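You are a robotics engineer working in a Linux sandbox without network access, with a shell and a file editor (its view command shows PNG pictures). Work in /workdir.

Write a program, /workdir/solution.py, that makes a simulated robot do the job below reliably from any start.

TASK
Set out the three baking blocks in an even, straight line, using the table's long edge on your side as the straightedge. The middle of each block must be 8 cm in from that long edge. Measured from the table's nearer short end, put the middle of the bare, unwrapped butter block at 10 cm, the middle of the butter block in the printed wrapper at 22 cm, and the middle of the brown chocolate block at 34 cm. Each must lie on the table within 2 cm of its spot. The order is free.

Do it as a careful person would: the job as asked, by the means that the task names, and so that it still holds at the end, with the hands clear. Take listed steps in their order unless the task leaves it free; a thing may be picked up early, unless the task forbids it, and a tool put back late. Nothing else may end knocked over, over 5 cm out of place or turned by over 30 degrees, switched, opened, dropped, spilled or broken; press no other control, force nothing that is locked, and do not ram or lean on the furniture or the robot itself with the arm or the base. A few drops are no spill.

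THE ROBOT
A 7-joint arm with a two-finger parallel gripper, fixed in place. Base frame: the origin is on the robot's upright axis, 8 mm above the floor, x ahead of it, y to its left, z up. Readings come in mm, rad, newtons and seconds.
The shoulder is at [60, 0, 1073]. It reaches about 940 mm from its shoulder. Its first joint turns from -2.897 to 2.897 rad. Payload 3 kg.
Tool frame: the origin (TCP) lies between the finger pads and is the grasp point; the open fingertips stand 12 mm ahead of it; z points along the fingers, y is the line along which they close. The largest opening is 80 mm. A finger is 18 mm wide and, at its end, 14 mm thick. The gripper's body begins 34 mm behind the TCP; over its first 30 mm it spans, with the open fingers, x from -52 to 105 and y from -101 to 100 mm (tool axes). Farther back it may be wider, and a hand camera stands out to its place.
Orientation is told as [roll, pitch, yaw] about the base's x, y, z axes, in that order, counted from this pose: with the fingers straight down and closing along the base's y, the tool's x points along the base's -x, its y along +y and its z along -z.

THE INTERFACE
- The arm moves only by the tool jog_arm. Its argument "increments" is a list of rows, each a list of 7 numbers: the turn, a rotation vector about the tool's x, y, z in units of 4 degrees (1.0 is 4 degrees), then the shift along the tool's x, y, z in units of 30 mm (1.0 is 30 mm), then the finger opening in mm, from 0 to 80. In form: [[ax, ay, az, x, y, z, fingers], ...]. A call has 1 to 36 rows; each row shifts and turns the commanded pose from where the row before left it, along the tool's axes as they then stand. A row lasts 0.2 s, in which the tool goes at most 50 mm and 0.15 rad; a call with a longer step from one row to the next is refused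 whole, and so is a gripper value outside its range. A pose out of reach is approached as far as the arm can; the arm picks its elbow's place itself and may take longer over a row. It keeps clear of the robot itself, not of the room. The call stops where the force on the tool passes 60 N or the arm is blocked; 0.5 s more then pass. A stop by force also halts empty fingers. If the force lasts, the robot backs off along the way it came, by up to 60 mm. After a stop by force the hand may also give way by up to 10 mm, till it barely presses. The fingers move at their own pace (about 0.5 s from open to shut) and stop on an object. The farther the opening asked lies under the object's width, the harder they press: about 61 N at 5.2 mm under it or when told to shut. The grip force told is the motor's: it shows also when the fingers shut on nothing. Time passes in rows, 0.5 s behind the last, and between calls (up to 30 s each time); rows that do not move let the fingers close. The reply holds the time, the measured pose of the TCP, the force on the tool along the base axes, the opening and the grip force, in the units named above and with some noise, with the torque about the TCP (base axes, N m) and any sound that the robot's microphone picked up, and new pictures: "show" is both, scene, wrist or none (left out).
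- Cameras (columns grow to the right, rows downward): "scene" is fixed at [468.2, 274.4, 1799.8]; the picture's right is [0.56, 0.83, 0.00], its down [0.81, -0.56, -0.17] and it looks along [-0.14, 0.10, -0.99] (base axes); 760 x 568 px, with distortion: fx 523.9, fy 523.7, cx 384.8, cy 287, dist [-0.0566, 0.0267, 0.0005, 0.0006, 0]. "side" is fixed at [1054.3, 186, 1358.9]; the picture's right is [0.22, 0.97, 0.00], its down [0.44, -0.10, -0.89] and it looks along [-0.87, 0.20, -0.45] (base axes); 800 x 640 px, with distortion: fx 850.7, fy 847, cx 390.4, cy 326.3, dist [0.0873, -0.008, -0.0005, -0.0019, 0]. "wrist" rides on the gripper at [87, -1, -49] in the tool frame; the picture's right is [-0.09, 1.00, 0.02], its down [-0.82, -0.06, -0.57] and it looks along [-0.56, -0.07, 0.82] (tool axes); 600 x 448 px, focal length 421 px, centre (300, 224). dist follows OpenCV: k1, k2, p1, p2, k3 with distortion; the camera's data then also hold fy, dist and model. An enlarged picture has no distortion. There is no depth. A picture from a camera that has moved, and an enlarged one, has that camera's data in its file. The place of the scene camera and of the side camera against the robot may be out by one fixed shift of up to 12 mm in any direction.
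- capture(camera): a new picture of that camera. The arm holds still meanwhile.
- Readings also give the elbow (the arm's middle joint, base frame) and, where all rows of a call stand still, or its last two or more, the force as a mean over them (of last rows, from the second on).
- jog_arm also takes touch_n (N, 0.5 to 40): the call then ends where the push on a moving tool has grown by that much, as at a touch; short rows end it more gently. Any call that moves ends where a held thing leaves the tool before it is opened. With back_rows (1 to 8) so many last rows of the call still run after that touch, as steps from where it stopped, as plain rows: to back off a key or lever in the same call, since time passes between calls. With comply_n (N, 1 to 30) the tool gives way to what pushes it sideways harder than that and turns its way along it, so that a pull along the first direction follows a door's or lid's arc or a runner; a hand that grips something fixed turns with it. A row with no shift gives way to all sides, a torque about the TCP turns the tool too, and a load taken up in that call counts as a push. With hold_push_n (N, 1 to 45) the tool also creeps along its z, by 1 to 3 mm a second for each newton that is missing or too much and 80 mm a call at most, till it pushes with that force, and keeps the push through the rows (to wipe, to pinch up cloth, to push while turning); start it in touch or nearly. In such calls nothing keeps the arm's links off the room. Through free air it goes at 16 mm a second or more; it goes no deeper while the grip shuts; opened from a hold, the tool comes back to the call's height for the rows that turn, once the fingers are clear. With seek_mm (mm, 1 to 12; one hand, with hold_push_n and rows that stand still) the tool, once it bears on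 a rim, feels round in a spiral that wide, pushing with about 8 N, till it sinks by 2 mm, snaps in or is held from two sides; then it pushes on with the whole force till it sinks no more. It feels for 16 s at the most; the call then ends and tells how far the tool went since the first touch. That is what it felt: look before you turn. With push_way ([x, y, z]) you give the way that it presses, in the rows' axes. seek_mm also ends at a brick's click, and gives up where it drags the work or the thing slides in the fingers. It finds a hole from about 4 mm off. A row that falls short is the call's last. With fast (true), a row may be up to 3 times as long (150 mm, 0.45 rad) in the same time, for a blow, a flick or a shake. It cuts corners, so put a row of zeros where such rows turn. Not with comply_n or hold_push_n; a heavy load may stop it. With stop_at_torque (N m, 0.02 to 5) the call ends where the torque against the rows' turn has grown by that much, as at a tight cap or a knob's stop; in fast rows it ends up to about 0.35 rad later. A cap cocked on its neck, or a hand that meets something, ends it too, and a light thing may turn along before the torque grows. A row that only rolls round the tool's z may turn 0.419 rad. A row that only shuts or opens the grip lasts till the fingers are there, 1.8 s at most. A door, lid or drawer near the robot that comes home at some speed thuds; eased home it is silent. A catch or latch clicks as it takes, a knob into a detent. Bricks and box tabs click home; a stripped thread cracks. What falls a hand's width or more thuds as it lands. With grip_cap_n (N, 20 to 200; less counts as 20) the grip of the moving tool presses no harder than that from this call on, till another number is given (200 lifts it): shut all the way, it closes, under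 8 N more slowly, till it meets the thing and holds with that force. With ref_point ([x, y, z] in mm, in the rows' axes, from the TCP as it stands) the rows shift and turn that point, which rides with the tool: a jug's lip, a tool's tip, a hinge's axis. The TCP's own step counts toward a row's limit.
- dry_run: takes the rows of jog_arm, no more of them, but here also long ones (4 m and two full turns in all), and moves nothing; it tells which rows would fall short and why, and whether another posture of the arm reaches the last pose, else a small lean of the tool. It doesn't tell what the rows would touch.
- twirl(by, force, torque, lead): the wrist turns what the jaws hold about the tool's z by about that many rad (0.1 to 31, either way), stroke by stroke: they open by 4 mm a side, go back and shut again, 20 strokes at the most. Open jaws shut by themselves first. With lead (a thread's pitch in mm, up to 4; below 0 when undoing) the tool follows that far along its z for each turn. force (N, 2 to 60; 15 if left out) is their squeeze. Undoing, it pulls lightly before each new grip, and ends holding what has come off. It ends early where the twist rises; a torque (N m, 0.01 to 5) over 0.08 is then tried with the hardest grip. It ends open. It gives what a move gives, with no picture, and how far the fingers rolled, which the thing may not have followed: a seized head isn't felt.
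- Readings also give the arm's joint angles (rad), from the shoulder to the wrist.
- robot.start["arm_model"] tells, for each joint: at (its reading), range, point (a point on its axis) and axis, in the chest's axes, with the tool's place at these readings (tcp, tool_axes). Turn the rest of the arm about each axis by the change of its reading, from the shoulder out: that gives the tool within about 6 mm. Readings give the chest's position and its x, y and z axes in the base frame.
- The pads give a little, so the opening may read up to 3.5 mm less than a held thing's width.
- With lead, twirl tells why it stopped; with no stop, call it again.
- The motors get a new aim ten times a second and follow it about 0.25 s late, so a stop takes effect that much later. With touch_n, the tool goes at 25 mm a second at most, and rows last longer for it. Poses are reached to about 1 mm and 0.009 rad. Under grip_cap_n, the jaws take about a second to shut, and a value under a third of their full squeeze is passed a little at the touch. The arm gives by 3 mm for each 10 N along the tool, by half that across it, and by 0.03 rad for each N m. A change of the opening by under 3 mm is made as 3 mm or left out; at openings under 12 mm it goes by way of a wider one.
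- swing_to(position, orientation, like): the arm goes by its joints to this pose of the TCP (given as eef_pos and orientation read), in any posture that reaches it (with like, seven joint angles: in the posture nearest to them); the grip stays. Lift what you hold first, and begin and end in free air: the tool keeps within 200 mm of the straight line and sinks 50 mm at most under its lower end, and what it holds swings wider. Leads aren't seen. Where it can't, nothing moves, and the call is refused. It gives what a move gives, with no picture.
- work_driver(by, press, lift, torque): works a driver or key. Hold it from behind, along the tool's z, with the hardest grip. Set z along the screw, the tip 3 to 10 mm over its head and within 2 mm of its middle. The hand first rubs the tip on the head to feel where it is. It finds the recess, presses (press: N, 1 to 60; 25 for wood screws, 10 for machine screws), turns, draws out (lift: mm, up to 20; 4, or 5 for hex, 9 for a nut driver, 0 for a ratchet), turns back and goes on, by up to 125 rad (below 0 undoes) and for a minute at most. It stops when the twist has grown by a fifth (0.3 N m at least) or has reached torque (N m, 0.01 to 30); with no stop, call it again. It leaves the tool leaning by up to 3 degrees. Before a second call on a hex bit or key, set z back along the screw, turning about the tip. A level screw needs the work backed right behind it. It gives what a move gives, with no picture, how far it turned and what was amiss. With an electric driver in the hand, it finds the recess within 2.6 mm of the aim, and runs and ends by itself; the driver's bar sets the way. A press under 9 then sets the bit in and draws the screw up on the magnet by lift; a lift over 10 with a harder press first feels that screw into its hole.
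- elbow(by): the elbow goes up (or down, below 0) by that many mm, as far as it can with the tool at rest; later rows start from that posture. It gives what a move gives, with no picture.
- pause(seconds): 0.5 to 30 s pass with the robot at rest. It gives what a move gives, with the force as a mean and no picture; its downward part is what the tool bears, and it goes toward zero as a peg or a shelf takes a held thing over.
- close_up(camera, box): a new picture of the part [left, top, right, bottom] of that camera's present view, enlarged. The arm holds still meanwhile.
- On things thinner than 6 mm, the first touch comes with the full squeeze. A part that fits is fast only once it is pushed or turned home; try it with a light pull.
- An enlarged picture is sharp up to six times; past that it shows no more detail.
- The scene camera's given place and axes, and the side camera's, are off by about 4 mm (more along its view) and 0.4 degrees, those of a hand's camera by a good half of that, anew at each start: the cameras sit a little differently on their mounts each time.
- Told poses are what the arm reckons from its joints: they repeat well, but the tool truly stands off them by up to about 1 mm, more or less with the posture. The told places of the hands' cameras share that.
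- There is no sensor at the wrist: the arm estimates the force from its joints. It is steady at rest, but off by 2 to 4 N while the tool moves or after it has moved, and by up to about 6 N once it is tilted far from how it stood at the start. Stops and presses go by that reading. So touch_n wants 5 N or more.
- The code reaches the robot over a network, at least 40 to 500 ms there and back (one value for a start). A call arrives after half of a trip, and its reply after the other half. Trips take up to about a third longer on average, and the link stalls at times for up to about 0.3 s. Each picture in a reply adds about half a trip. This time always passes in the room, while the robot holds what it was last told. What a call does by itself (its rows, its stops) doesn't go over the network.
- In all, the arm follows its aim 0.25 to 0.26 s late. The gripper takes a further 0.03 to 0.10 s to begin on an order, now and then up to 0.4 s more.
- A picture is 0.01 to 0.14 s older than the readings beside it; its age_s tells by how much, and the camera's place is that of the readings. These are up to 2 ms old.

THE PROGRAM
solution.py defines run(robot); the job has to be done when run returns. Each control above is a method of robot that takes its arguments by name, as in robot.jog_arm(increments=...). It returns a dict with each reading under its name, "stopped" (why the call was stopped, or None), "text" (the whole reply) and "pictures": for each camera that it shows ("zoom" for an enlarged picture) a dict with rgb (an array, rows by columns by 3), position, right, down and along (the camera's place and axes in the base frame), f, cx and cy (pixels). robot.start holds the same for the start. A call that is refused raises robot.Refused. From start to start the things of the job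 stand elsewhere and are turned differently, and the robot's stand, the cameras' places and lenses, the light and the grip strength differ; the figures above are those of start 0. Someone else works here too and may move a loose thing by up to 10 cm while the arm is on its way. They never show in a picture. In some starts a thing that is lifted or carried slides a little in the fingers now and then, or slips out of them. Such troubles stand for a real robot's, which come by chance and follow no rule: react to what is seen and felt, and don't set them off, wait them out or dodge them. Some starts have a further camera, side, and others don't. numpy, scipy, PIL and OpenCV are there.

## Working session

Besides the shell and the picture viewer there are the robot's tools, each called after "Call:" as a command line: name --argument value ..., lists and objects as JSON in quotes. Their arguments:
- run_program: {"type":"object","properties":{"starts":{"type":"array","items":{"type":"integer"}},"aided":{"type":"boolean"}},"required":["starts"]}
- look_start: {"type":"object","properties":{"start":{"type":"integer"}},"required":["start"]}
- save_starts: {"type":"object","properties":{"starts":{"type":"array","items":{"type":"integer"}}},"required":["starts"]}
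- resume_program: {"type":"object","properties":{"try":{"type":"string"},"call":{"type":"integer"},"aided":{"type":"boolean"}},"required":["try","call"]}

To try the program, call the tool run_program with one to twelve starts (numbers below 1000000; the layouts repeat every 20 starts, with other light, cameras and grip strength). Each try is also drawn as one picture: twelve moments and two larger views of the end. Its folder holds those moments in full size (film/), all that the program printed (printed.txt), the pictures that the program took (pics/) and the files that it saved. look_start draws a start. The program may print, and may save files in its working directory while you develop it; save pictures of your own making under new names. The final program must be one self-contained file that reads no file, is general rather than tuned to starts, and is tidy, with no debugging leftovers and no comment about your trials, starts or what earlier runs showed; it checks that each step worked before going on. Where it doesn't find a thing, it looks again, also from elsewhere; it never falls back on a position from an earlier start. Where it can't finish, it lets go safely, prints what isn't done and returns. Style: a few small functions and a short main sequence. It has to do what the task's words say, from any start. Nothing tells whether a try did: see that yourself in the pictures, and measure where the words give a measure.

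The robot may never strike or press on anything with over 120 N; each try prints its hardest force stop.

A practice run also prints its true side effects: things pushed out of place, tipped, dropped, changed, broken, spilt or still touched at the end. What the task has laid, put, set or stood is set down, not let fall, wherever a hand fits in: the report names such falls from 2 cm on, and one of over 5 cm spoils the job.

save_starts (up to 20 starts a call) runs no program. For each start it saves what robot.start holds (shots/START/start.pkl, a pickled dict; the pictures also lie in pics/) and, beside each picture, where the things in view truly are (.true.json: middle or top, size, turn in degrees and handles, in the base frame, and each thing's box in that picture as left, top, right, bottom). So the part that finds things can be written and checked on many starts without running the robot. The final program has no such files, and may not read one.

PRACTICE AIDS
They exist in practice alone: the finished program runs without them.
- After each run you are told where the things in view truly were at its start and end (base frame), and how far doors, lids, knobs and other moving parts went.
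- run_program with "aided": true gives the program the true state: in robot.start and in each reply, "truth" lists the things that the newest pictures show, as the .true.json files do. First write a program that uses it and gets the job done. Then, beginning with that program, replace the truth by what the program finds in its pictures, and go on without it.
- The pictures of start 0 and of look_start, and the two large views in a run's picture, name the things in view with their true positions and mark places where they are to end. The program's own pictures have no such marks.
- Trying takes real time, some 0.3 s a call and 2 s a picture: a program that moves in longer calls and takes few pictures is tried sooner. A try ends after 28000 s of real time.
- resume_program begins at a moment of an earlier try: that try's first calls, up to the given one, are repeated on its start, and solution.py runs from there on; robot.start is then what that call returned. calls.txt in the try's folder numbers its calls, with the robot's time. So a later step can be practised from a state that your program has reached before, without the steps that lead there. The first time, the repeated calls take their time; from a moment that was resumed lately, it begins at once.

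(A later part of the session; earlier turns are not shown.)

View /workdir/dev/m_scene_0.png

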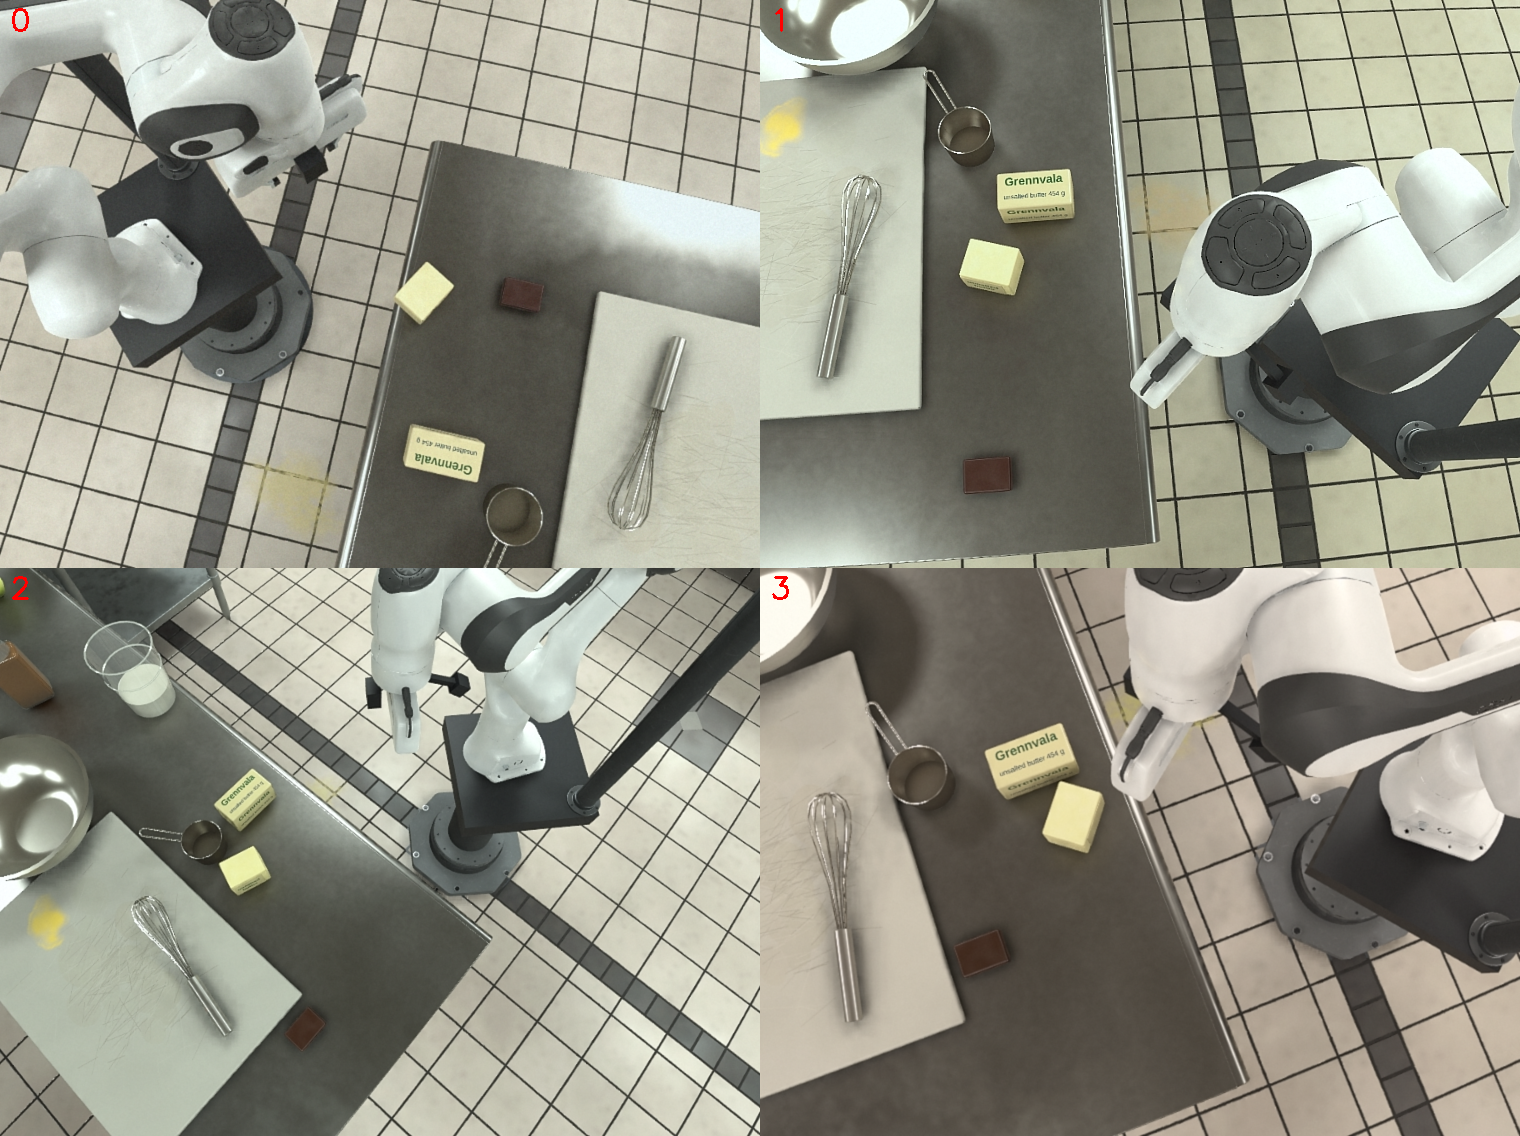

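View /workdir/dev/m_scene_4.png

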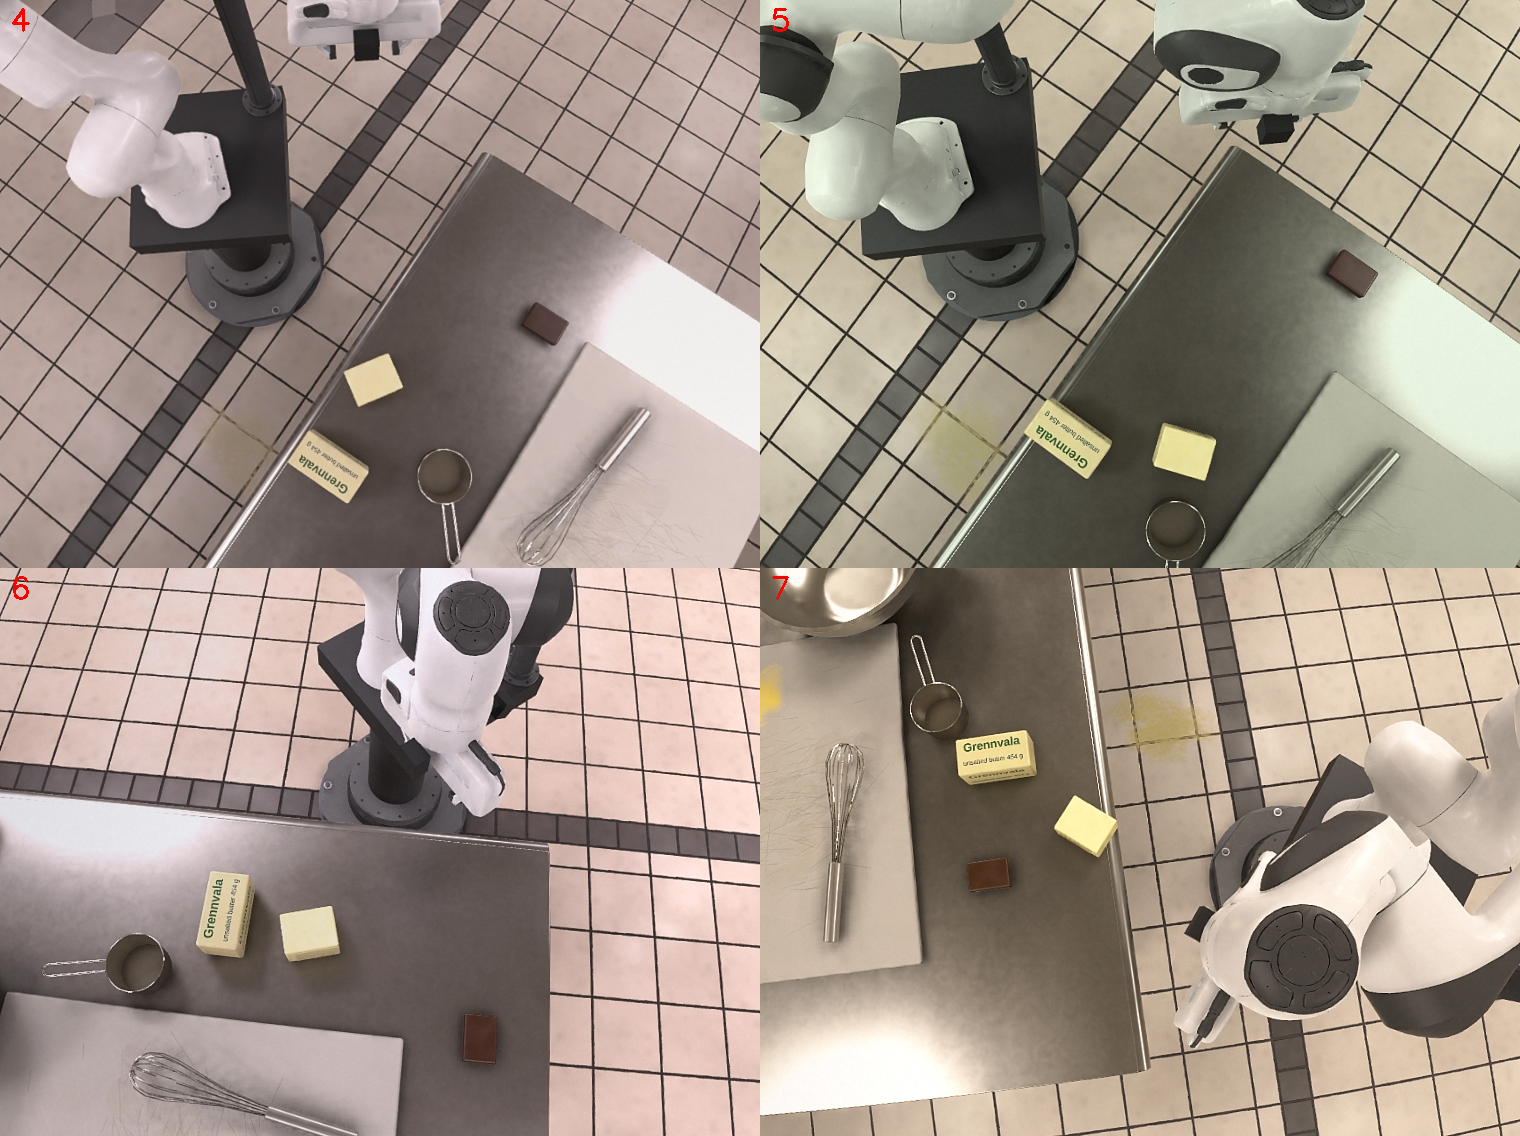

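View /workdir/dev/m_scene_8.png

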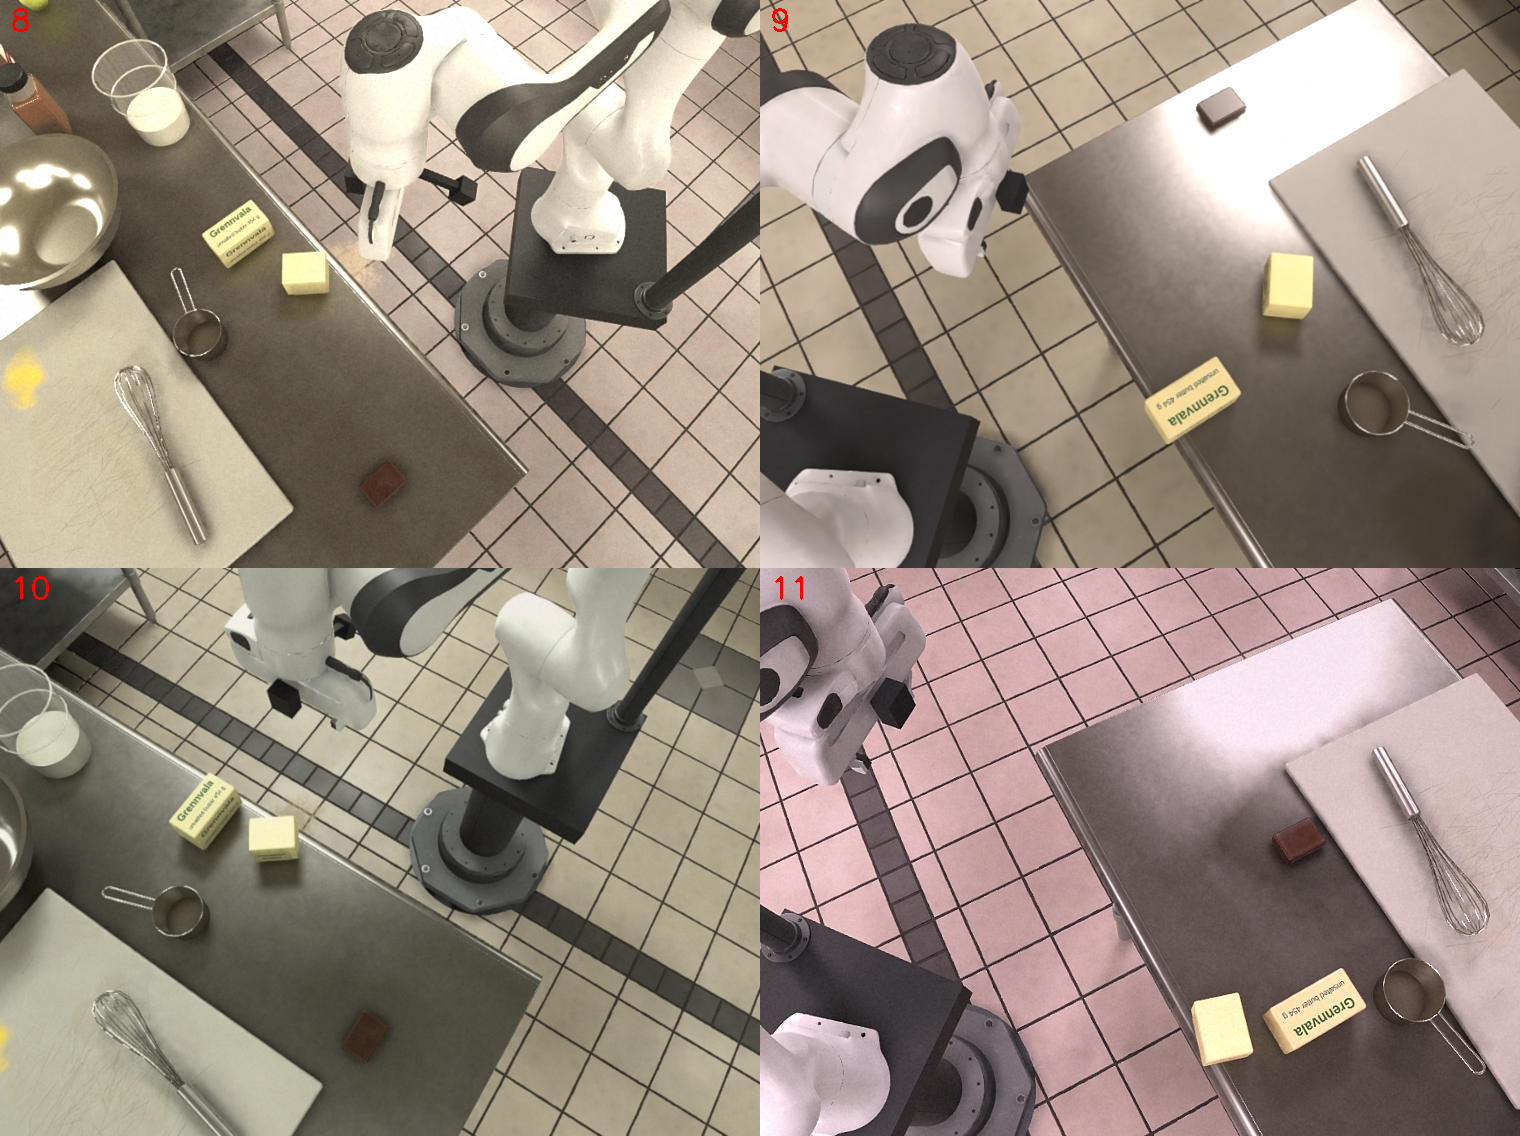

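View /workdir/dev/m_scene_12.png

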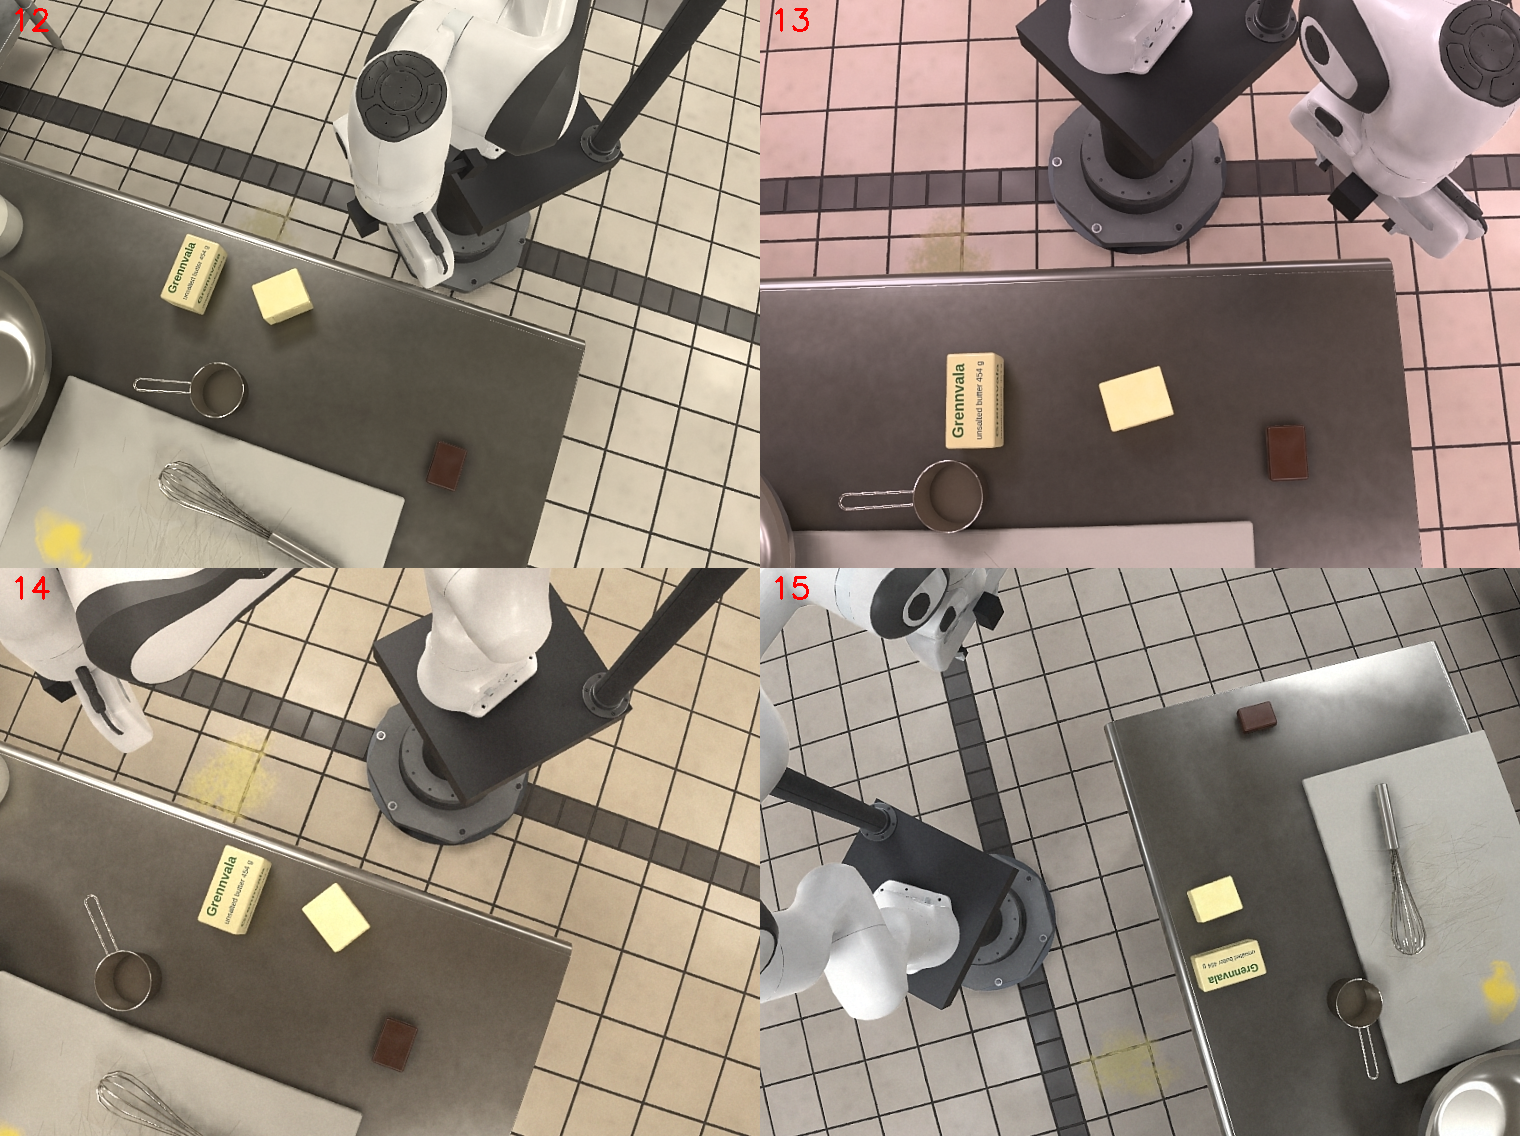

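View /workdir/dev/m_scene_16.png

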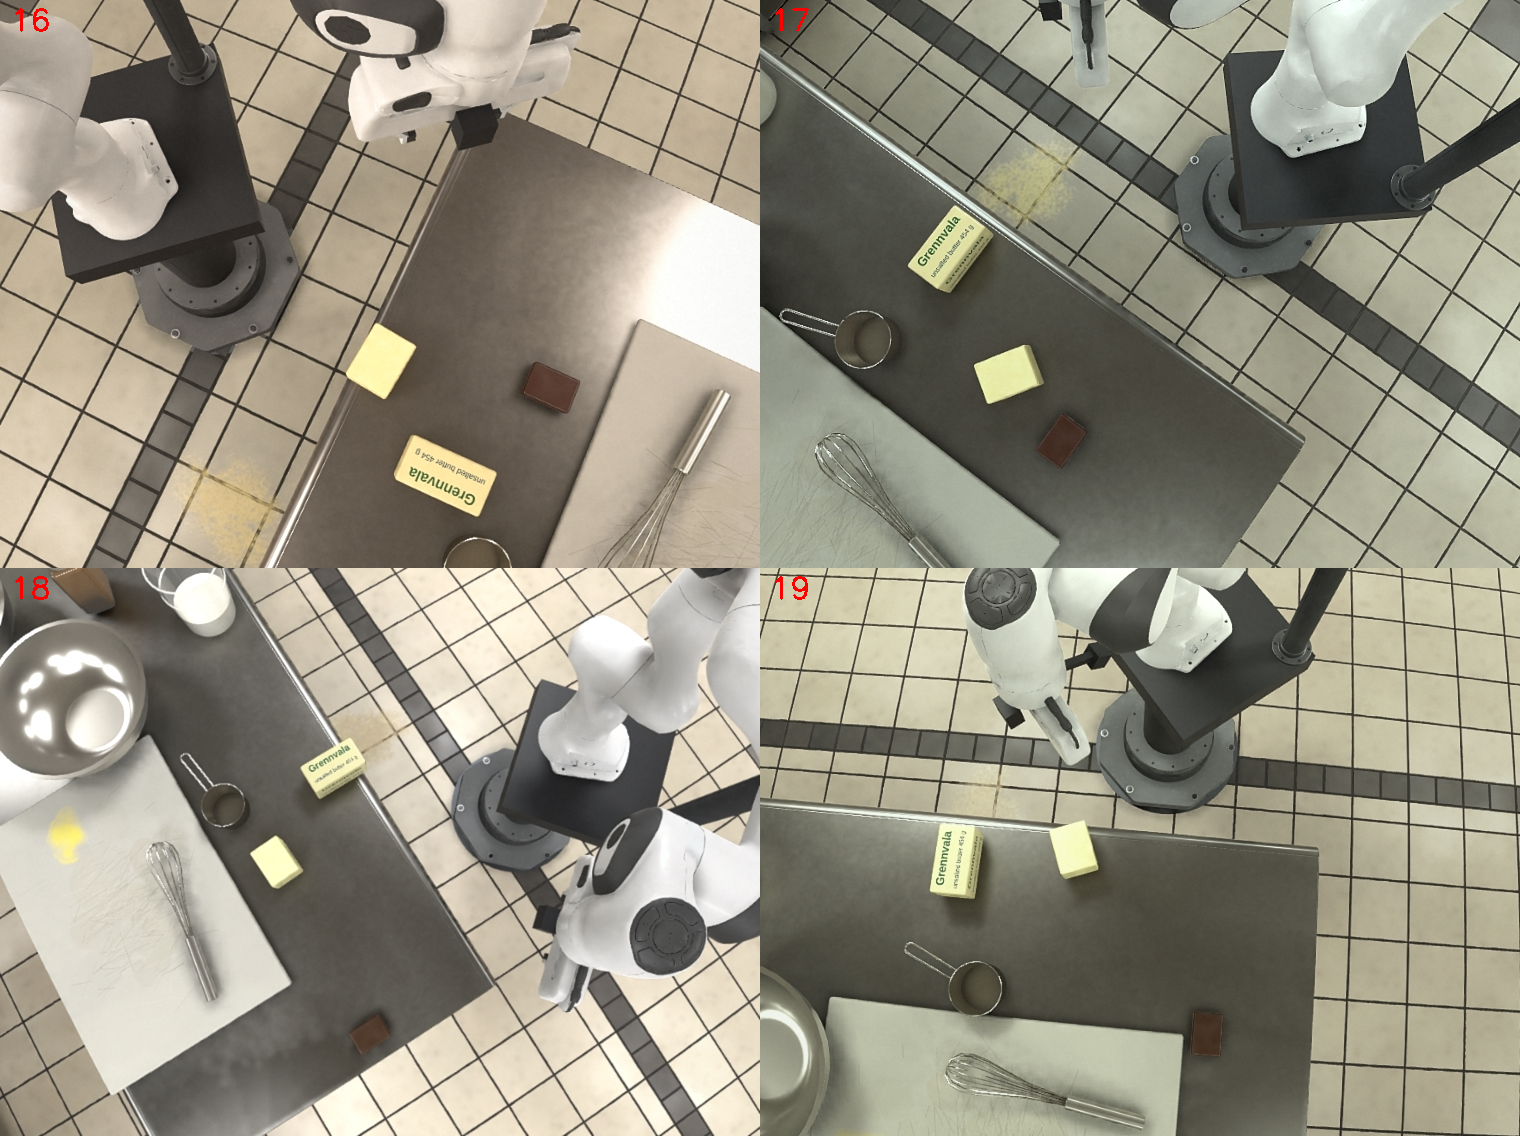

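View /workdir/dev/m_wrist_8.png

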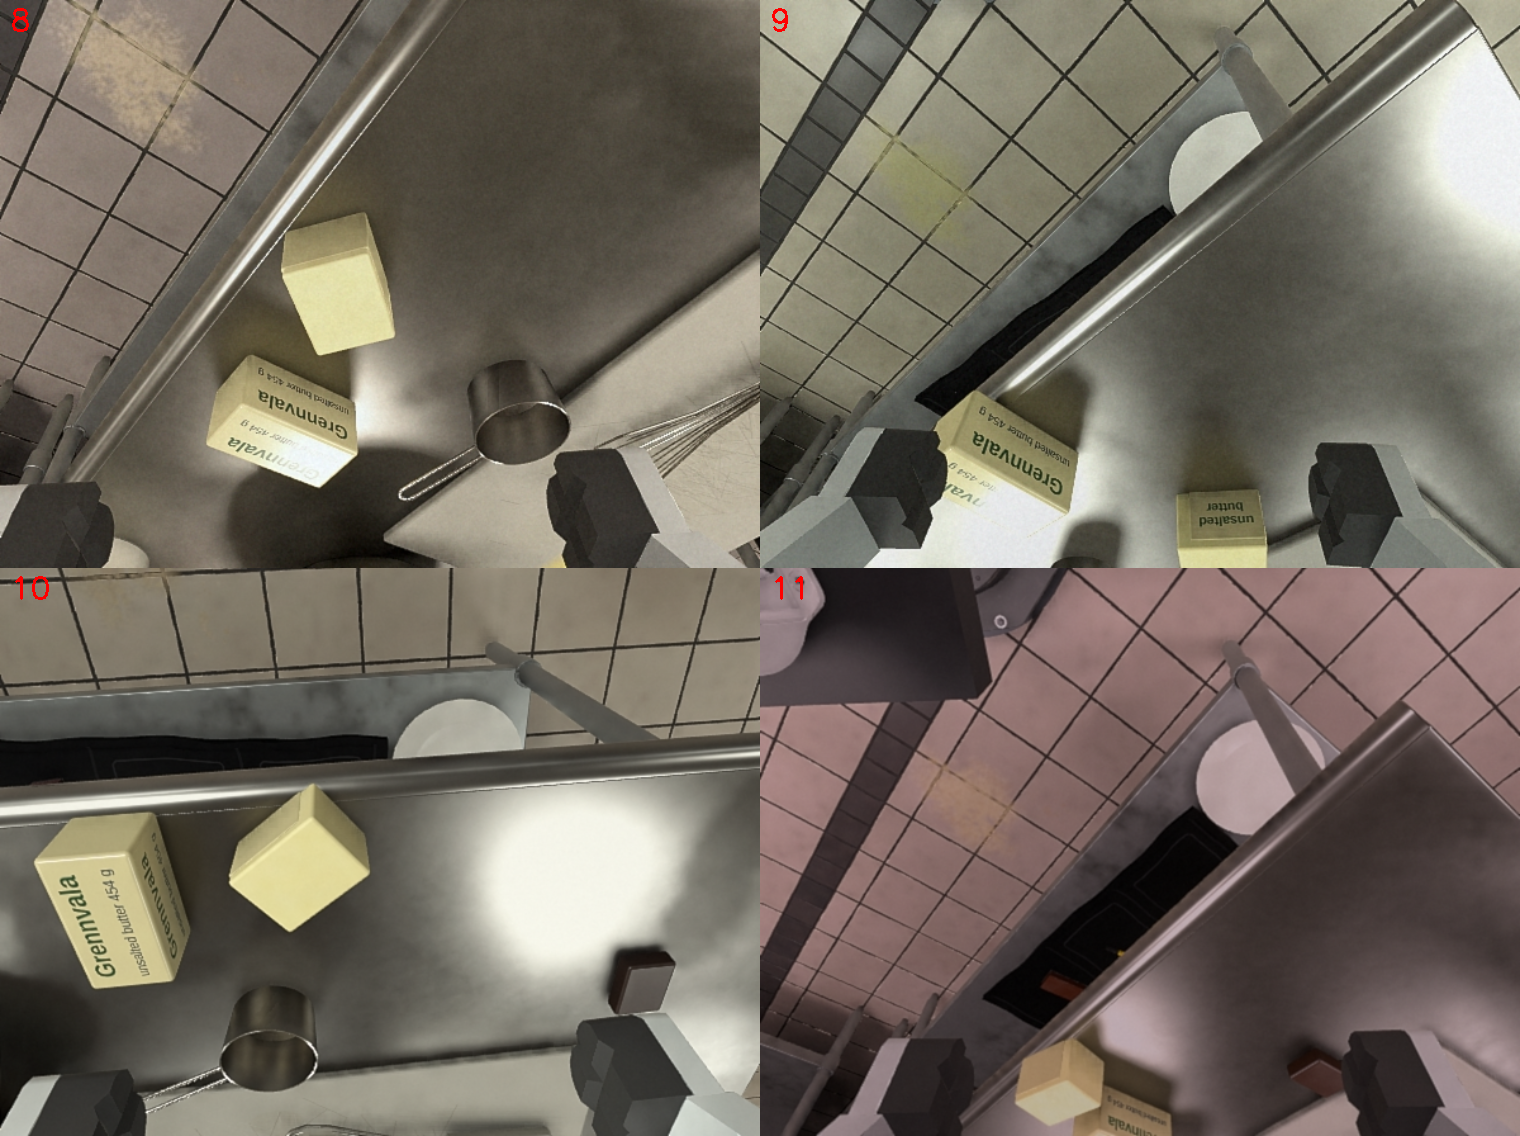

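Call:
look_start --start 6

```text
time: 0.0
eef_pos: [299.8, 401.4, 1126.6]
orientation: [0.001, -0.002, 0.002]
ft_force: [0.0, 0.0, 0.0]
ft_torque: [0.0, 0.0, 0.0]
opening: 80.0
finger_force: 0.2
joint angles: [1.014, -0.279, 0.017, 2.231, 0.005, 1.189, 1.028]
elbow: [55.0, -5.9, 1398.9]
chest position: [-0.0, -0.1, 1073.0]
chest axes: [[1.0, 0.0, 0.0], [0.0, 1.0, 0.0], [0.0, 0.0, 1.0]]
pictures: runs/002_start6/pics/000_scene.png, runs/002_start6/pics/000_wrist.png, runs/002_start6/pics/000_side.png
```

View /workdir/runs/002_start6/pics/000_scene.png

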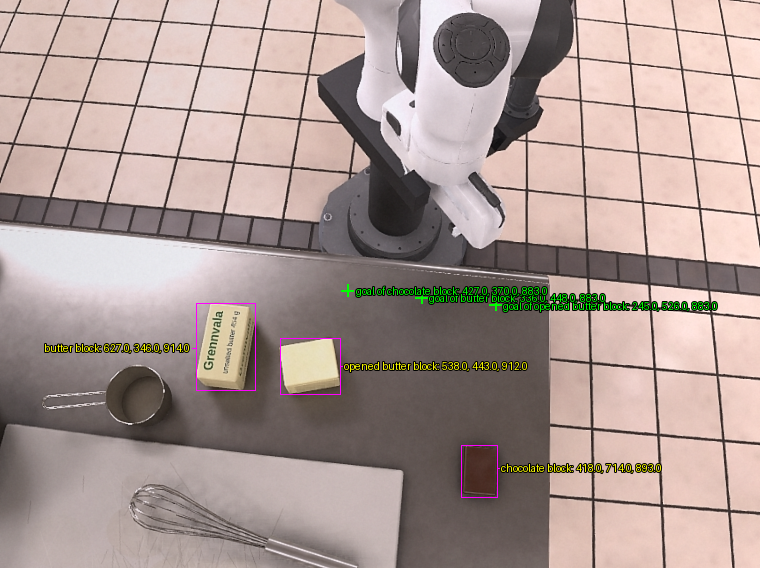

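```bash
cd /workdir; ls -R runs; python3 - <<'E'
import json,pickle,numpy as np
np.set_printoptions(precision=2,suppress=True,linewidth=200)
from scipy.spatial.transform import Rotation as R
for i in range(20):
    T={}
    for c in ['scene','wrist','side']:
        for t in json.load(open(f'shots/{i}/pics/000_{c}.true.json'))['things']: T[t['name']]=t
    s=pickle.load(open(f'shots/{i}/start.pkl','rb'))
    w=s['pictures']['wrist']
    Rt=R.from_euler('xyz',s['orientation']).as_matrix()@np.diag([-1,1,-1])
    print(i,[k for k in T if 'block' not in k], Rt.T@(w['position']-s['eef_pos']), Rt.T@w['along'],w['f'],w['rgb'].shape)
    if 'front work table' in T:
        t=T['front work table'];a=np.radians(t['yaw']);ex=np.array([np.cos(a),np.sin(a)]);ey=np.array([-ex[1],ex[0]])
        c=np.array(t['top'][:2])+ex*t['size'][0]/2-ey*t['size'][1]/2
        print('   corner',c,t)
E
```

```text
runs:
002_start6

runs/002_start6:
pics

runs/002_start6/pics:
000_scene.json
000_scene.png
000_side.json
000_side.png
000_wrist.json
000_wrist.png
0 [] [ 87.2  -0.7 -48.5] [-0.56 -0.07  0.82] 421.1 (448, 600, 3)
1 [] [ 94.39  -4.69 -53.6 ] [-0.6  -0.01  0.8 ] 435.5 (448, 600, 3)
2 [] [ 84.7   -3.6  -49.31] [-0.5  -0.    0.86] 469.4 (448, 600, 3)
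3 [] [ 91.91   3.12 -51.6 ] [-0.54  0.05  0.84] 454.1 (448, 600, 3)
4 [] [ 83.8   5.3 -47.7] [-0.5  -0.01  0.87] 379.3 (448, 600, 3)
5 [] [ 92.5   2.  -50.1] [-0.6   0.01  0.8 ] 413.4 (448, 600, 3)
6 ['front work table'] [ 91.8    0.34 -51.38] [-0.5  -0.04  0.87] 446.4 (448, 600, 3)
   corner [168.7  540.28] {'name': 'front work table', 'top': [1050.0, 228.0, 883.0], 'size': [685.0, 1740.0], 'yaw': -131.0}
7 ['front work table'] [ 94.4    2.29 -53.5 ] [-0.52  0.01  0.85] 451.5 (448, 600, 3)
   corner [249.32 545.57] {'name': 'front work table', 'top': [1063.0, 85.0, 887.0], 'size': [685.0, 1740.0], 'yaw': -141.0}
8 ['front work table'] [ 91.19   4.27 -47.57] [-0.6   0.06  0.8 ] 453.3 (448, 600, 3)
   corner [152.57 594.73] {'name': 'front work table', 'top': [1049.0, 329.0, 881.0], 'size': [685.0, 1740.0], 'yaw': -128.0}
9 [] [ 92.5   5.1 -52. ] [-0.56 -0.03  0.83] 398.4 (448, 600, 3)
10 ['steel measuring cup'] [ 83.6   0.5 -49.8] [-0.53  0.06  0.85] 402.9 (448, 600, 3)
11 [] [ 91.6    3.   -47.61] [-0.56 -0.03  0.83] 402.3 (448, 600, 3)
12 ['front work table'] [ 92.7    0.09 -49.39] [-0.55  0.    0.84] 388.6 (448, 600, 3)
   corner [198.27 505.91] {'name': 'front work table', 'top': [1049.0, 118.0, 892.0], 'size': [685.0, 1740.0], 'yaw': -136.0}
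13 [] [ 89.   -1.3 -51.1] [-0.51 -0.06  0.86] 405.0 (448, 600, 3)
14 ['front work table'] [ 85.6   -3.4  -50.67] [-0.51 -0.02  0.86] 431.5 (448, 600, 3)
   corner [208.74 504.9 ] {'name': 'front work table', 'top': [1038.0, 73.0, 881.0], 'size': [685.0, 1740.0], 'yaw': -139.0}
15 [] [ 91.6   6.  -49.8] [-0.55 -0.02  0.83] 379.2 (448, 600, 3)
16 [] [ 92.     0.73 -53.5 ] [-0.49 -0.04  0.87] 406.2 (448, 600, 3)
17 ['front work table'] [ 85.65   0.3  -51.76] [-0.6  -0.06  0.8 ] 393.5 (448, 600, 3)
   corner [180.39 591.85] {'name': 'front work table', 'top': [1067.0, 295.0, 893.0], 'size': [685.0, 1740.0], 'yaw': -130.0}
18 ['front work table'] [ 87.7    3.1  -49.11] [-0.63 -0.03  0.78] 389.6 (448, 600, 3)
   corner [133.34 616.34] {'name': 'front work table', 'top': [1025.0, 335.0, 889.0], 'size': [685.0, 1740.0], 'yaw': -129.0}
19 ['front work table'] [ 87.8   0.2 -51.2] [-0.6   0.04  0.8 ] 468.5 (448, 600, 3)
   corner [168.39 565.85] {'name': 'front work table', 'top': [1055.0, 269.0, 883.0], 'size': [685.0, 1740.0], 'yaw': -130.0}
```

Call:
save_starts --starts '[1020,1021,1022,1023,1024,1025,1026,1027,1028,1029,1030,1031,1032,1033,1034,1035,1036,1037,1038,1039]'

```text
shots/1020: start.pkl, pics/000_scene.true.json, pics/000_wrist.true.json, pics/000_side.true.json
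shots/1021: start.pkl, pics/000_scene.true.json, pics/000_wrist.true.json, pics/000_side.true.json
shots/1022: start.pkl, pics/000_scene.true.json, pics/000_wrist.true.json, pics/000_side.true.json
shots/1023: start.pkl, pics/000_scene.true.json, pics/000_wrist.true.json, pics/000_side.true.json
shots/1024: start.pkl, pics/000_scene.true.json, pics/000_wrist.true.json, pics/000_side.true.json
shots/1025: start.pkl, pics/000_scene.true.json, pics/000_wrist.true.json, pics/000_side.true.json
shots/1026: start.pkl, pics/000_scene.true.json, pics/000_wrist.true.json, pics/000_side.true.json
shots/1027: start.pkl, pics/000_scene.true.json, pics/000_wrist.true.json, pics/000_side.true.json
shots/1028: start.pkl, pics/000_scene.true.json, pics/000_wrist.true.json, pics/000_side.true.json
shots/1029: start.pkl, pics/000_scene.true.json, pics/000_wrist.true.json, pics/000_side.true.json
shots/1030: start.pkl, pics/000_scene.true.json, pics/000_wrist.true.json, pics/000_side.true.json
shots/1031: start.pkl, pics/000_scene.true.json, pics/000_wrist.true.json, pics/000_side.true.json
shots/1032: start.pkl, pics/000_scene.true.json, pics/000_wrist.true.json, pics/000_side.true.json
shots/1033: start.pkl, pics/000_scene.true.json, pics/000_wrist.true.json, pics/000_side.true.json
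shots/1034: start.pkl, pics/000_scene.true.json, pics/000_wrist.true.json, pics/000_side.true.json
shots/1035: start.pkl, pics/000_scene.true.json, pics/000_wrist.true.json, pics/000_side.true.json
shots/1036: start.pkl, pics/000_scene.true.json, pics/000_wrist.true.json, pics/000_side.true.json
shots/1037: start.pkl, pics/000_scene.true.json, pics/000_wrist.true.json, pics/000_side.true.json
shots/1038: start.pkl, pics/000_scene.true.json, pics/000_wrist.true.json, pics/000_side.true.json
shots/1039: start.pkl, pics/000_scene.true.json, pics/000_wrist.true.json, pics/000_side.true.json
```

```bash
cd /workdir; cat > solution.py <<'E'
import numpy as np, pickle
from scipy.spatial.transform import Rotation as Rot
DOWN=np.diag([-1.,1,-1])
class Arm:
    def __init__(s,robot): s.robot=robot; s.now=robot.start
    @property
    def pos(s): return np.array(s.now['eef_pos'])
    @property
    def rot(s): return Rot.from_euler('xyz',s.now['orientation']).as_matrix()@DOWN
    def move(s,pos,rot,fingers=80,**kw):
        p,r=s.pos,s.rot
        turn=Rot.from_matrix(r.T@rot).as_rotvec()
        n=int(max(np.linalg.norm(pos-p)/40,np.linalg.norm(turn)/.13))+1
        rows=[]
        for i in range(n):
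            rows.append([*(np.degrees(turn/n)/4),*(r.T@(pos-p)/n/30),fingers])
            r=r@Rot.from_rotvec(turn/n).as_matrix()
        s.now=s.robot.jog_arm(increments=np.array(rows).tolist(),**kw)
        print('move',n,np.round(s.pos-pos,1),np.round(Rot.from_matrix(s.rot.T@rot).as_rotvec(),3),s.now['stopped'],s.now['joint angles'],s.now['ft_force'],s.now['time'])
def run(robot):
    a=Arm(robot)
    print(robot.start['truth'])
    w=robot.start['pictures']['wrist']
    cp=a.rot.T@(w['position']-a.pos); cr=a.rot.T@np.array([w['right'],w['down'],w['along']]).T
    tr=robot.start['truth']; tr=tr['things'] if isinstance(tr,dict) else tr
    T={t['name']:t for t in tr}
    z=T['butter block']['foot_top_z'][0]
    yaw=np.radians(T['butter block']['yaw']+180)
    log=[]
    def view(xy,h,yaw,tilt):
        R=Rot.from_euler('ZY',[yaw,tilt]).as_matrix()@DOWN
        a.move(np.array([*xy,z+h])-R@cp,R)
        r=robot.capture(camera='wrist'); a.now=r
        print(r['text'] if not log else '', r['pictures']['wrist']['along'],r['eef_pos'])
        log.append(r)
    n=np.array([np.cos(yaw),np.sin(yaw)]);u=np.array([n[1],-n[0]])
    c=np.array([117,530.4])
    view(c,330,yaw,.55)
    view(c+200*u,330,yaw,.55)
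    for k in ['opened butter block','butter block','chocolate block']:
        view(T[k]['centre'][:2],300,yaw,.55)
    view(np.array(T[k]['centre'][:2])-87*n,170,yaw,0)
    pickle.dump(log,open('log.pkl','wb'))
E
```

```text
(no output)
```

Call:
run_program --starts '[6]' --aided true

```text
start 6: the program crashed; ended at 2 s after 2 calls; force stops 0; side effects: none; picture: runs/004_start6/film.png
truly, at the start (base frame, mm): opened butter block middle [538.0, 443.0, 912.0], turned -24.0 degrees; front work table top [1050.0, 228.0, 883.0], turned -131.0 degrees; butter block middle [627.0, 346.0, 914.0], turned -131.0 degrees; chocolate block middle [418.0, 714.0, 893.0], turned -131.0 degrees
truly, at the end (base frame, mm): opened butter block middle [538.0, 443.0, 912.0], turned -24.0 degrees; front work table top [1050.0, 228.0, 883.0], turned -131.0 degrees; butter block middle [627.0, 346.0, 914.0], turned -131.0 degrees; chocolate block middle [418.0, 714.0, 893.0], turned -131.0 degrees
[{'name': 'opened butter block', 'centre': [538.0, 443.0, 912.0], 'size': [80.0, 62.0, 58.0], 'yaw': -24.0, 'tilt': 0, 'foot_top_z': [883.0, 941.0]}, {'name': 'front work table', 'top': [1050.0, 228.0, 883.0], 'size': [685.0, 1740.0], 'yaw': -131.0}, {'name': 'butter block', 'centre': [627.0, 346.0, 914.0], 'size': [118.0, 62.0, 62.0], 'yaw': -131.0, 'tilt': 0, 'foot_top_z': [883.0, 945.0]}, {'name': 'chocolate block', 'centre': [418.0, 714.0, 893.0], 'size': [70.0, 50.0, 20.0], 'yaw': -131.0, 'tilt': 0, 'foot_top_z': [883.0, 903.0]}]
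move 8 [-0.3 -0.4  1.1] [ 0.001 -0.     0.002] None [1.171, 0.408, 0.188, 1.361, 0.192, 1.861, 0.517] [0.2, 1.4, 0.5] 2.2
Traceback (most recent call last):
  File "solution.py", line 38, in run
    view(c,330,yaw,.55)
    ~~~~^^^^^^^^^^^^^^^
  File "solution.py", line 34, in view
    print(r['text'] if not log else '', r['pictures']['wrist']['along'],r['eef_pos'])
                                                                        ~^^^^^^^^^^^
KeyError: 'eef_pos'
```

```bash
cd /workdir; sed -i "s/; a.now=r$//; s/,r\['eef_pos'\])/,list(r))/" solution.py; grep -n capture solution.py; python3 - <<'E'
import json,pickle
for i in range(1020,1040):
    s=pickle.load(open(f'shots/{i}/start.pkl','rb'))
    print(i,list(s['pictures']),s['eef_pos'],[(t['name'][:6],t.get('centre',t.get('top')),t['size'],t['yaw']) for t in json.load(open(f'shots/{i}/pics/000_scene.true.json'))['things']])
E
```

```text
33:        r=robot.capture(camera='wrist')
1020 ['scene', 'wrist', 'side'] [84.7, 540.7, 1212.5] [('opened', [384.0, 411.0, 911.0], [80.0, 62.0, 58.0], 103.0), ('butter', [616.0, 286.0, 913.0], [118.0, 62.0, 62.0], -137.0), ('chocol', [481.0, 554.0, 892.0], [70.0, 50.0, 20.0], -137.0)]
1021 ['scene', 'wrist', 'side'] [461.7, 138.3, 1175.0] [('opened', [558.0, 470.0, 924.0], [80.0, 62.0, 58.0], -150.0), ('butter', [593.0, 337.0, 926.0], [118.0, 62.0, 62.0], -132.0), ('chocol', [339.0, 695.0, 905.0], [70.0, 50.0, 20.0], -132.0), ('steel ', [803.0, 329.0, 926.0], [182.0, 88.0, 61.0], -14.0)]
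1022 ['scene', 'wrist', 'side'] [256.1, 452.5, 1147.8] [('opened', [684.0, 333.0, 919.0], [80.0, 62.0, 58.0], -156.0), ('butter', [681.0, 169.0, 921.0], [118.0, 62.0, 62.0], -137.0), ('chocol', [578.0, 660.0, 900.0], [70.0, 50.0, 20.0], -137.0)]
1023 ['scene', 'wrist', 'side'] [42.3, 526.5, 1187.1] [('opened', [514.0, 368.0, 918.0], [80.0, 62.0, 58.0], 103.0), ('butter', [609.0, 327.0, 920.0], [118.0, 62.0, 62.0], -129.0), ('chocol', [529.0, 600.0, 899.0], [70.0, 50.0, 20.0], -129.0)]
1024 ['scene', 'wrist', 'side'] [302.1, 390.1, 1170.3] [('opened', [489.0, 368.0, 915.0], [80.0, 62.0, 58.0], 109.0), ('front ', [1010.0, 356.0, 886.0], [685.0, 1740.0], -128.0), ('butter', [623.0, 285.0, 917.0], [118.0, 62.0, 62.0], -128.0), ('chocol', [415.0, 681.0, 896.0], [70.0, 50.0, 20.0], -128.0)]
1025 ['scene', 'wrist', 'side'] [252.4, 321.1, 1221.9] [('opened', [562.0, 416.0, 914.0], [80.0, 62.0, 58.0], -113.0), ('front ', [1000.0, 240.0, 886.0], [685.0, 1740.0], -132.0), ('butter', [522.0, 246.0, 916.0], [118.0, 62.0, 62.0], -132.0), ('chocol', [320.0, 724.0, 895.0], [70.0, 50.0, 20.0], -132.0)]
1026 ['scene', 'wrist', 'side'] [346.2, 302.8, 1215.5] [('opened', [538.0, 443.0, 912.0], [80.0, 62.0, 58.0], -24.0), ('butter', [627.0, 346.0, 914.0], [118.0, 62.0, 62.0], -131.0), ('chocol', [418.0, 714.0, 893.0], [70.0, 50.0, 20.0], -131.0)]
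1027 ['scene', 'wrist', 'side'] [372.9, 416.3, 1168.8] [('opened', [493.0, 272.0, 916.0], [80.0, 62.0, 58.0], 179.0), ('butter', [682.0, 249.0, 918.0], [118.0, 62.0, 62.0], -141.0), ('chocol', [594.0, 420.0, 897.0], [70.0, 50.0, 20.0], -141.0)]
1028 ['scene', 'wrist', 'side'] [1.5, 410.6, 1161.9] [('opened', [571.0, 315.0, 909.0], [80.0, 62.0, 58.0], 14.0), ('front ', [1049.0, 329.0, 881.0], [685.0, 1740.0], -128.0), ('butter', [722.0, 259.0, 911.0], [118.0, 62.0, 62.0], -128.0), ('chocol', [353.0, 657.0, 890.0], [70.0, 50.0, 20.0], -128.0)]
1029 ['scene', 'wrist', 'side'] [361.9, 320.0, 1137.7] [('opened', [607.0, 492.0, 919.0], [80.0, 62.0, 58.0], -83.0), ('front ', [1061.0, 210.0, 890.0], [685.0, 1740.0], -134.0), ('butter', [505.0, 293.0, 921.0], [118.0, 62.0, 62.0], -134.0), ('chocol', [451.0, 783.0, 900.0], [70.0, 50.0, 20.0], -134.0)]
1030 ['scene', 'wrist', 'side'] [394.0, -220.3, 1165.4] [('opened', [567.0, -268.0, 912.0], [80.0, 62.0, 58.0], 127.0), ('front ', [895.0, -646.0, 883.0], [685.0, 1740.0], -180.0), ('butter', [592.0, -405.0, 914.0], [118.0, 62.0, 62.0], -180.0), ('chocol', [763.0, 53.0, 893.0], [70.0, 50.0, 20.0], -180.0)]
1031 ['scene', 'wrist', 'side'] [217.3, 516.0, 1207.6] [('opened', [570.0, 275.0, 914.0], [80.0, 62.0, 58.0], 123.0), ('butter', [681.0, 342.0, 916.0], [118.0, 62.0, 62.0], -130.0), ('chocol', [591.0, 591.0, 895.0], [70.0, 50.0, 20.0], -130.0)]
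1032 ['scene', 'wrist', 'side'] [230.9, 424.5, 1217.2] [('opened', [581.0, 206.0, 921.0], [80.0, 62.0, 58.0], -5.0), ('butter', [699.0, 101.0, 923.0], [118.0, 62.0, 62.0], -136.0), ('chocol', [469.0, 577.0, 902.0], [70.0, 50.0, 20.0], -136.0)]
1033 ['scene', 'wrist', 'side'] [462.8, 204.0, 1176.6] [('opened', [454.0, 480.0, 912.0], [80.0, 62.0, 58.0], -27.0), ('front ', [985.0, 262.0, 883.0], [685.0, 1740.0], -132.0), ('butter', [606.0, 339.0, 914.0], [118.0, 62.0, 62.0], -132.0), ('chocol', [361.0, 665.0, 893.0], [70.0, 50.0, 20.0], -132.0), ('steel ', [742.0, 377.0, 913.0], [182.0, 88.0, 61.0], -40.0)]
1034 ['scene', 'wrist', 'side'] [363.3, 346.4, 1127.7] [('opened', [455.0, 296.0, 910.0], [80.0, 62.0, 58.0], 99.0), ('butter', [567.0, 187.0, 912.0], [118.0, 62.0, 62.0], -139.0), ('chocol', [473.0, 501.0, 891.0], [70.0, 50.0, 20.0], -139.0)]
1035 ['scene', 'wrist', 'side'] [496.1, 127.2, 1143.2] [('opened', [563.0, 326.0, 918.0], [80.0, 62.0, 58.0], -135.0), ('front ', [1108.0, 131.0, 889.0], [685.0, 1740.0], -138.0), ('butter', [635.0, 229.0, 920.0], [118.0, 62.0, 62.0], -138.0), ('chocol', [493.0, 695.0, 899.0], [70.0, 50.0, 20.0], -138.0)]
1036 ['scene', 'wrist', 'side'] [478.1, 226.6, 1155.6] [('opened', [467.0, 340.0, 919.0], [80.0, 62.0, 58.0], -47.0), ('front ', [1048.0, 289.0, 890.0], [685.0, 1740.0], -131.0), ('butter', [634.0, 378.0, 921.0], [118.0, 62.0, 62.0], -131.0), ('chocol', [567.0, 557.0, 900.0], [70.0, 50.0, 20.0], -131.0), ('steel ', [790.0, 343.0, 920.0], [182.0, 88.0, 61.0], -54.0)]
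1037 ['scene', 'wrist', 'side'] [170.9, 380.7, 1152.0] [('opened', [584.0, 457.0, 922.0], [80.0, 62.0, 58.0], 17.0), ('front ', [1067.0, 295.0, 893.0], [685.0, 1740.0], -130.0), ('butter', [663.0, 259.0, 924.0], [118.0, 62.0, 62.0], -130.0), ('chocol', [513.0, 564.0, 903.0], [70.0, 50.0, 20.0], -130.0)]
1038 ['scene', 'wrist', 'side'] [24.7, 497.0, 1131.4] [('opened', [579.0, 524.0, 918.0], [80.0, 62.0, 58.0], -36.0), ('front ', [1025.0, 335.0, 889.0], [685.0, 1740.0], -129.0), ('butter', [537.0, 306.0, 920.0], [118.0, 62.0, 62.0], -129.0), ('chocol', [294.0, 777.0, 899.0], [70.0, 50.0, 20.0], -129.0)]
1039 ['scene', 'wrist', 'side'] [383.6, 40.7, 1134.6] [('opened', [484.0, 320.0, 912.0], [80.0, 62.0, 58.0], 72.0), ('front ', [1054.0, 270.0, 883.0], [685.0, 1740.0], -129.0), ('butter', [662.0, 224.0, 914.0], [118.0, 62.0, 62.0], -129.0), ('chocol', [473.0, 701.0, 893.0], [70.0, 50.0, 20.0], -129.0)]
```

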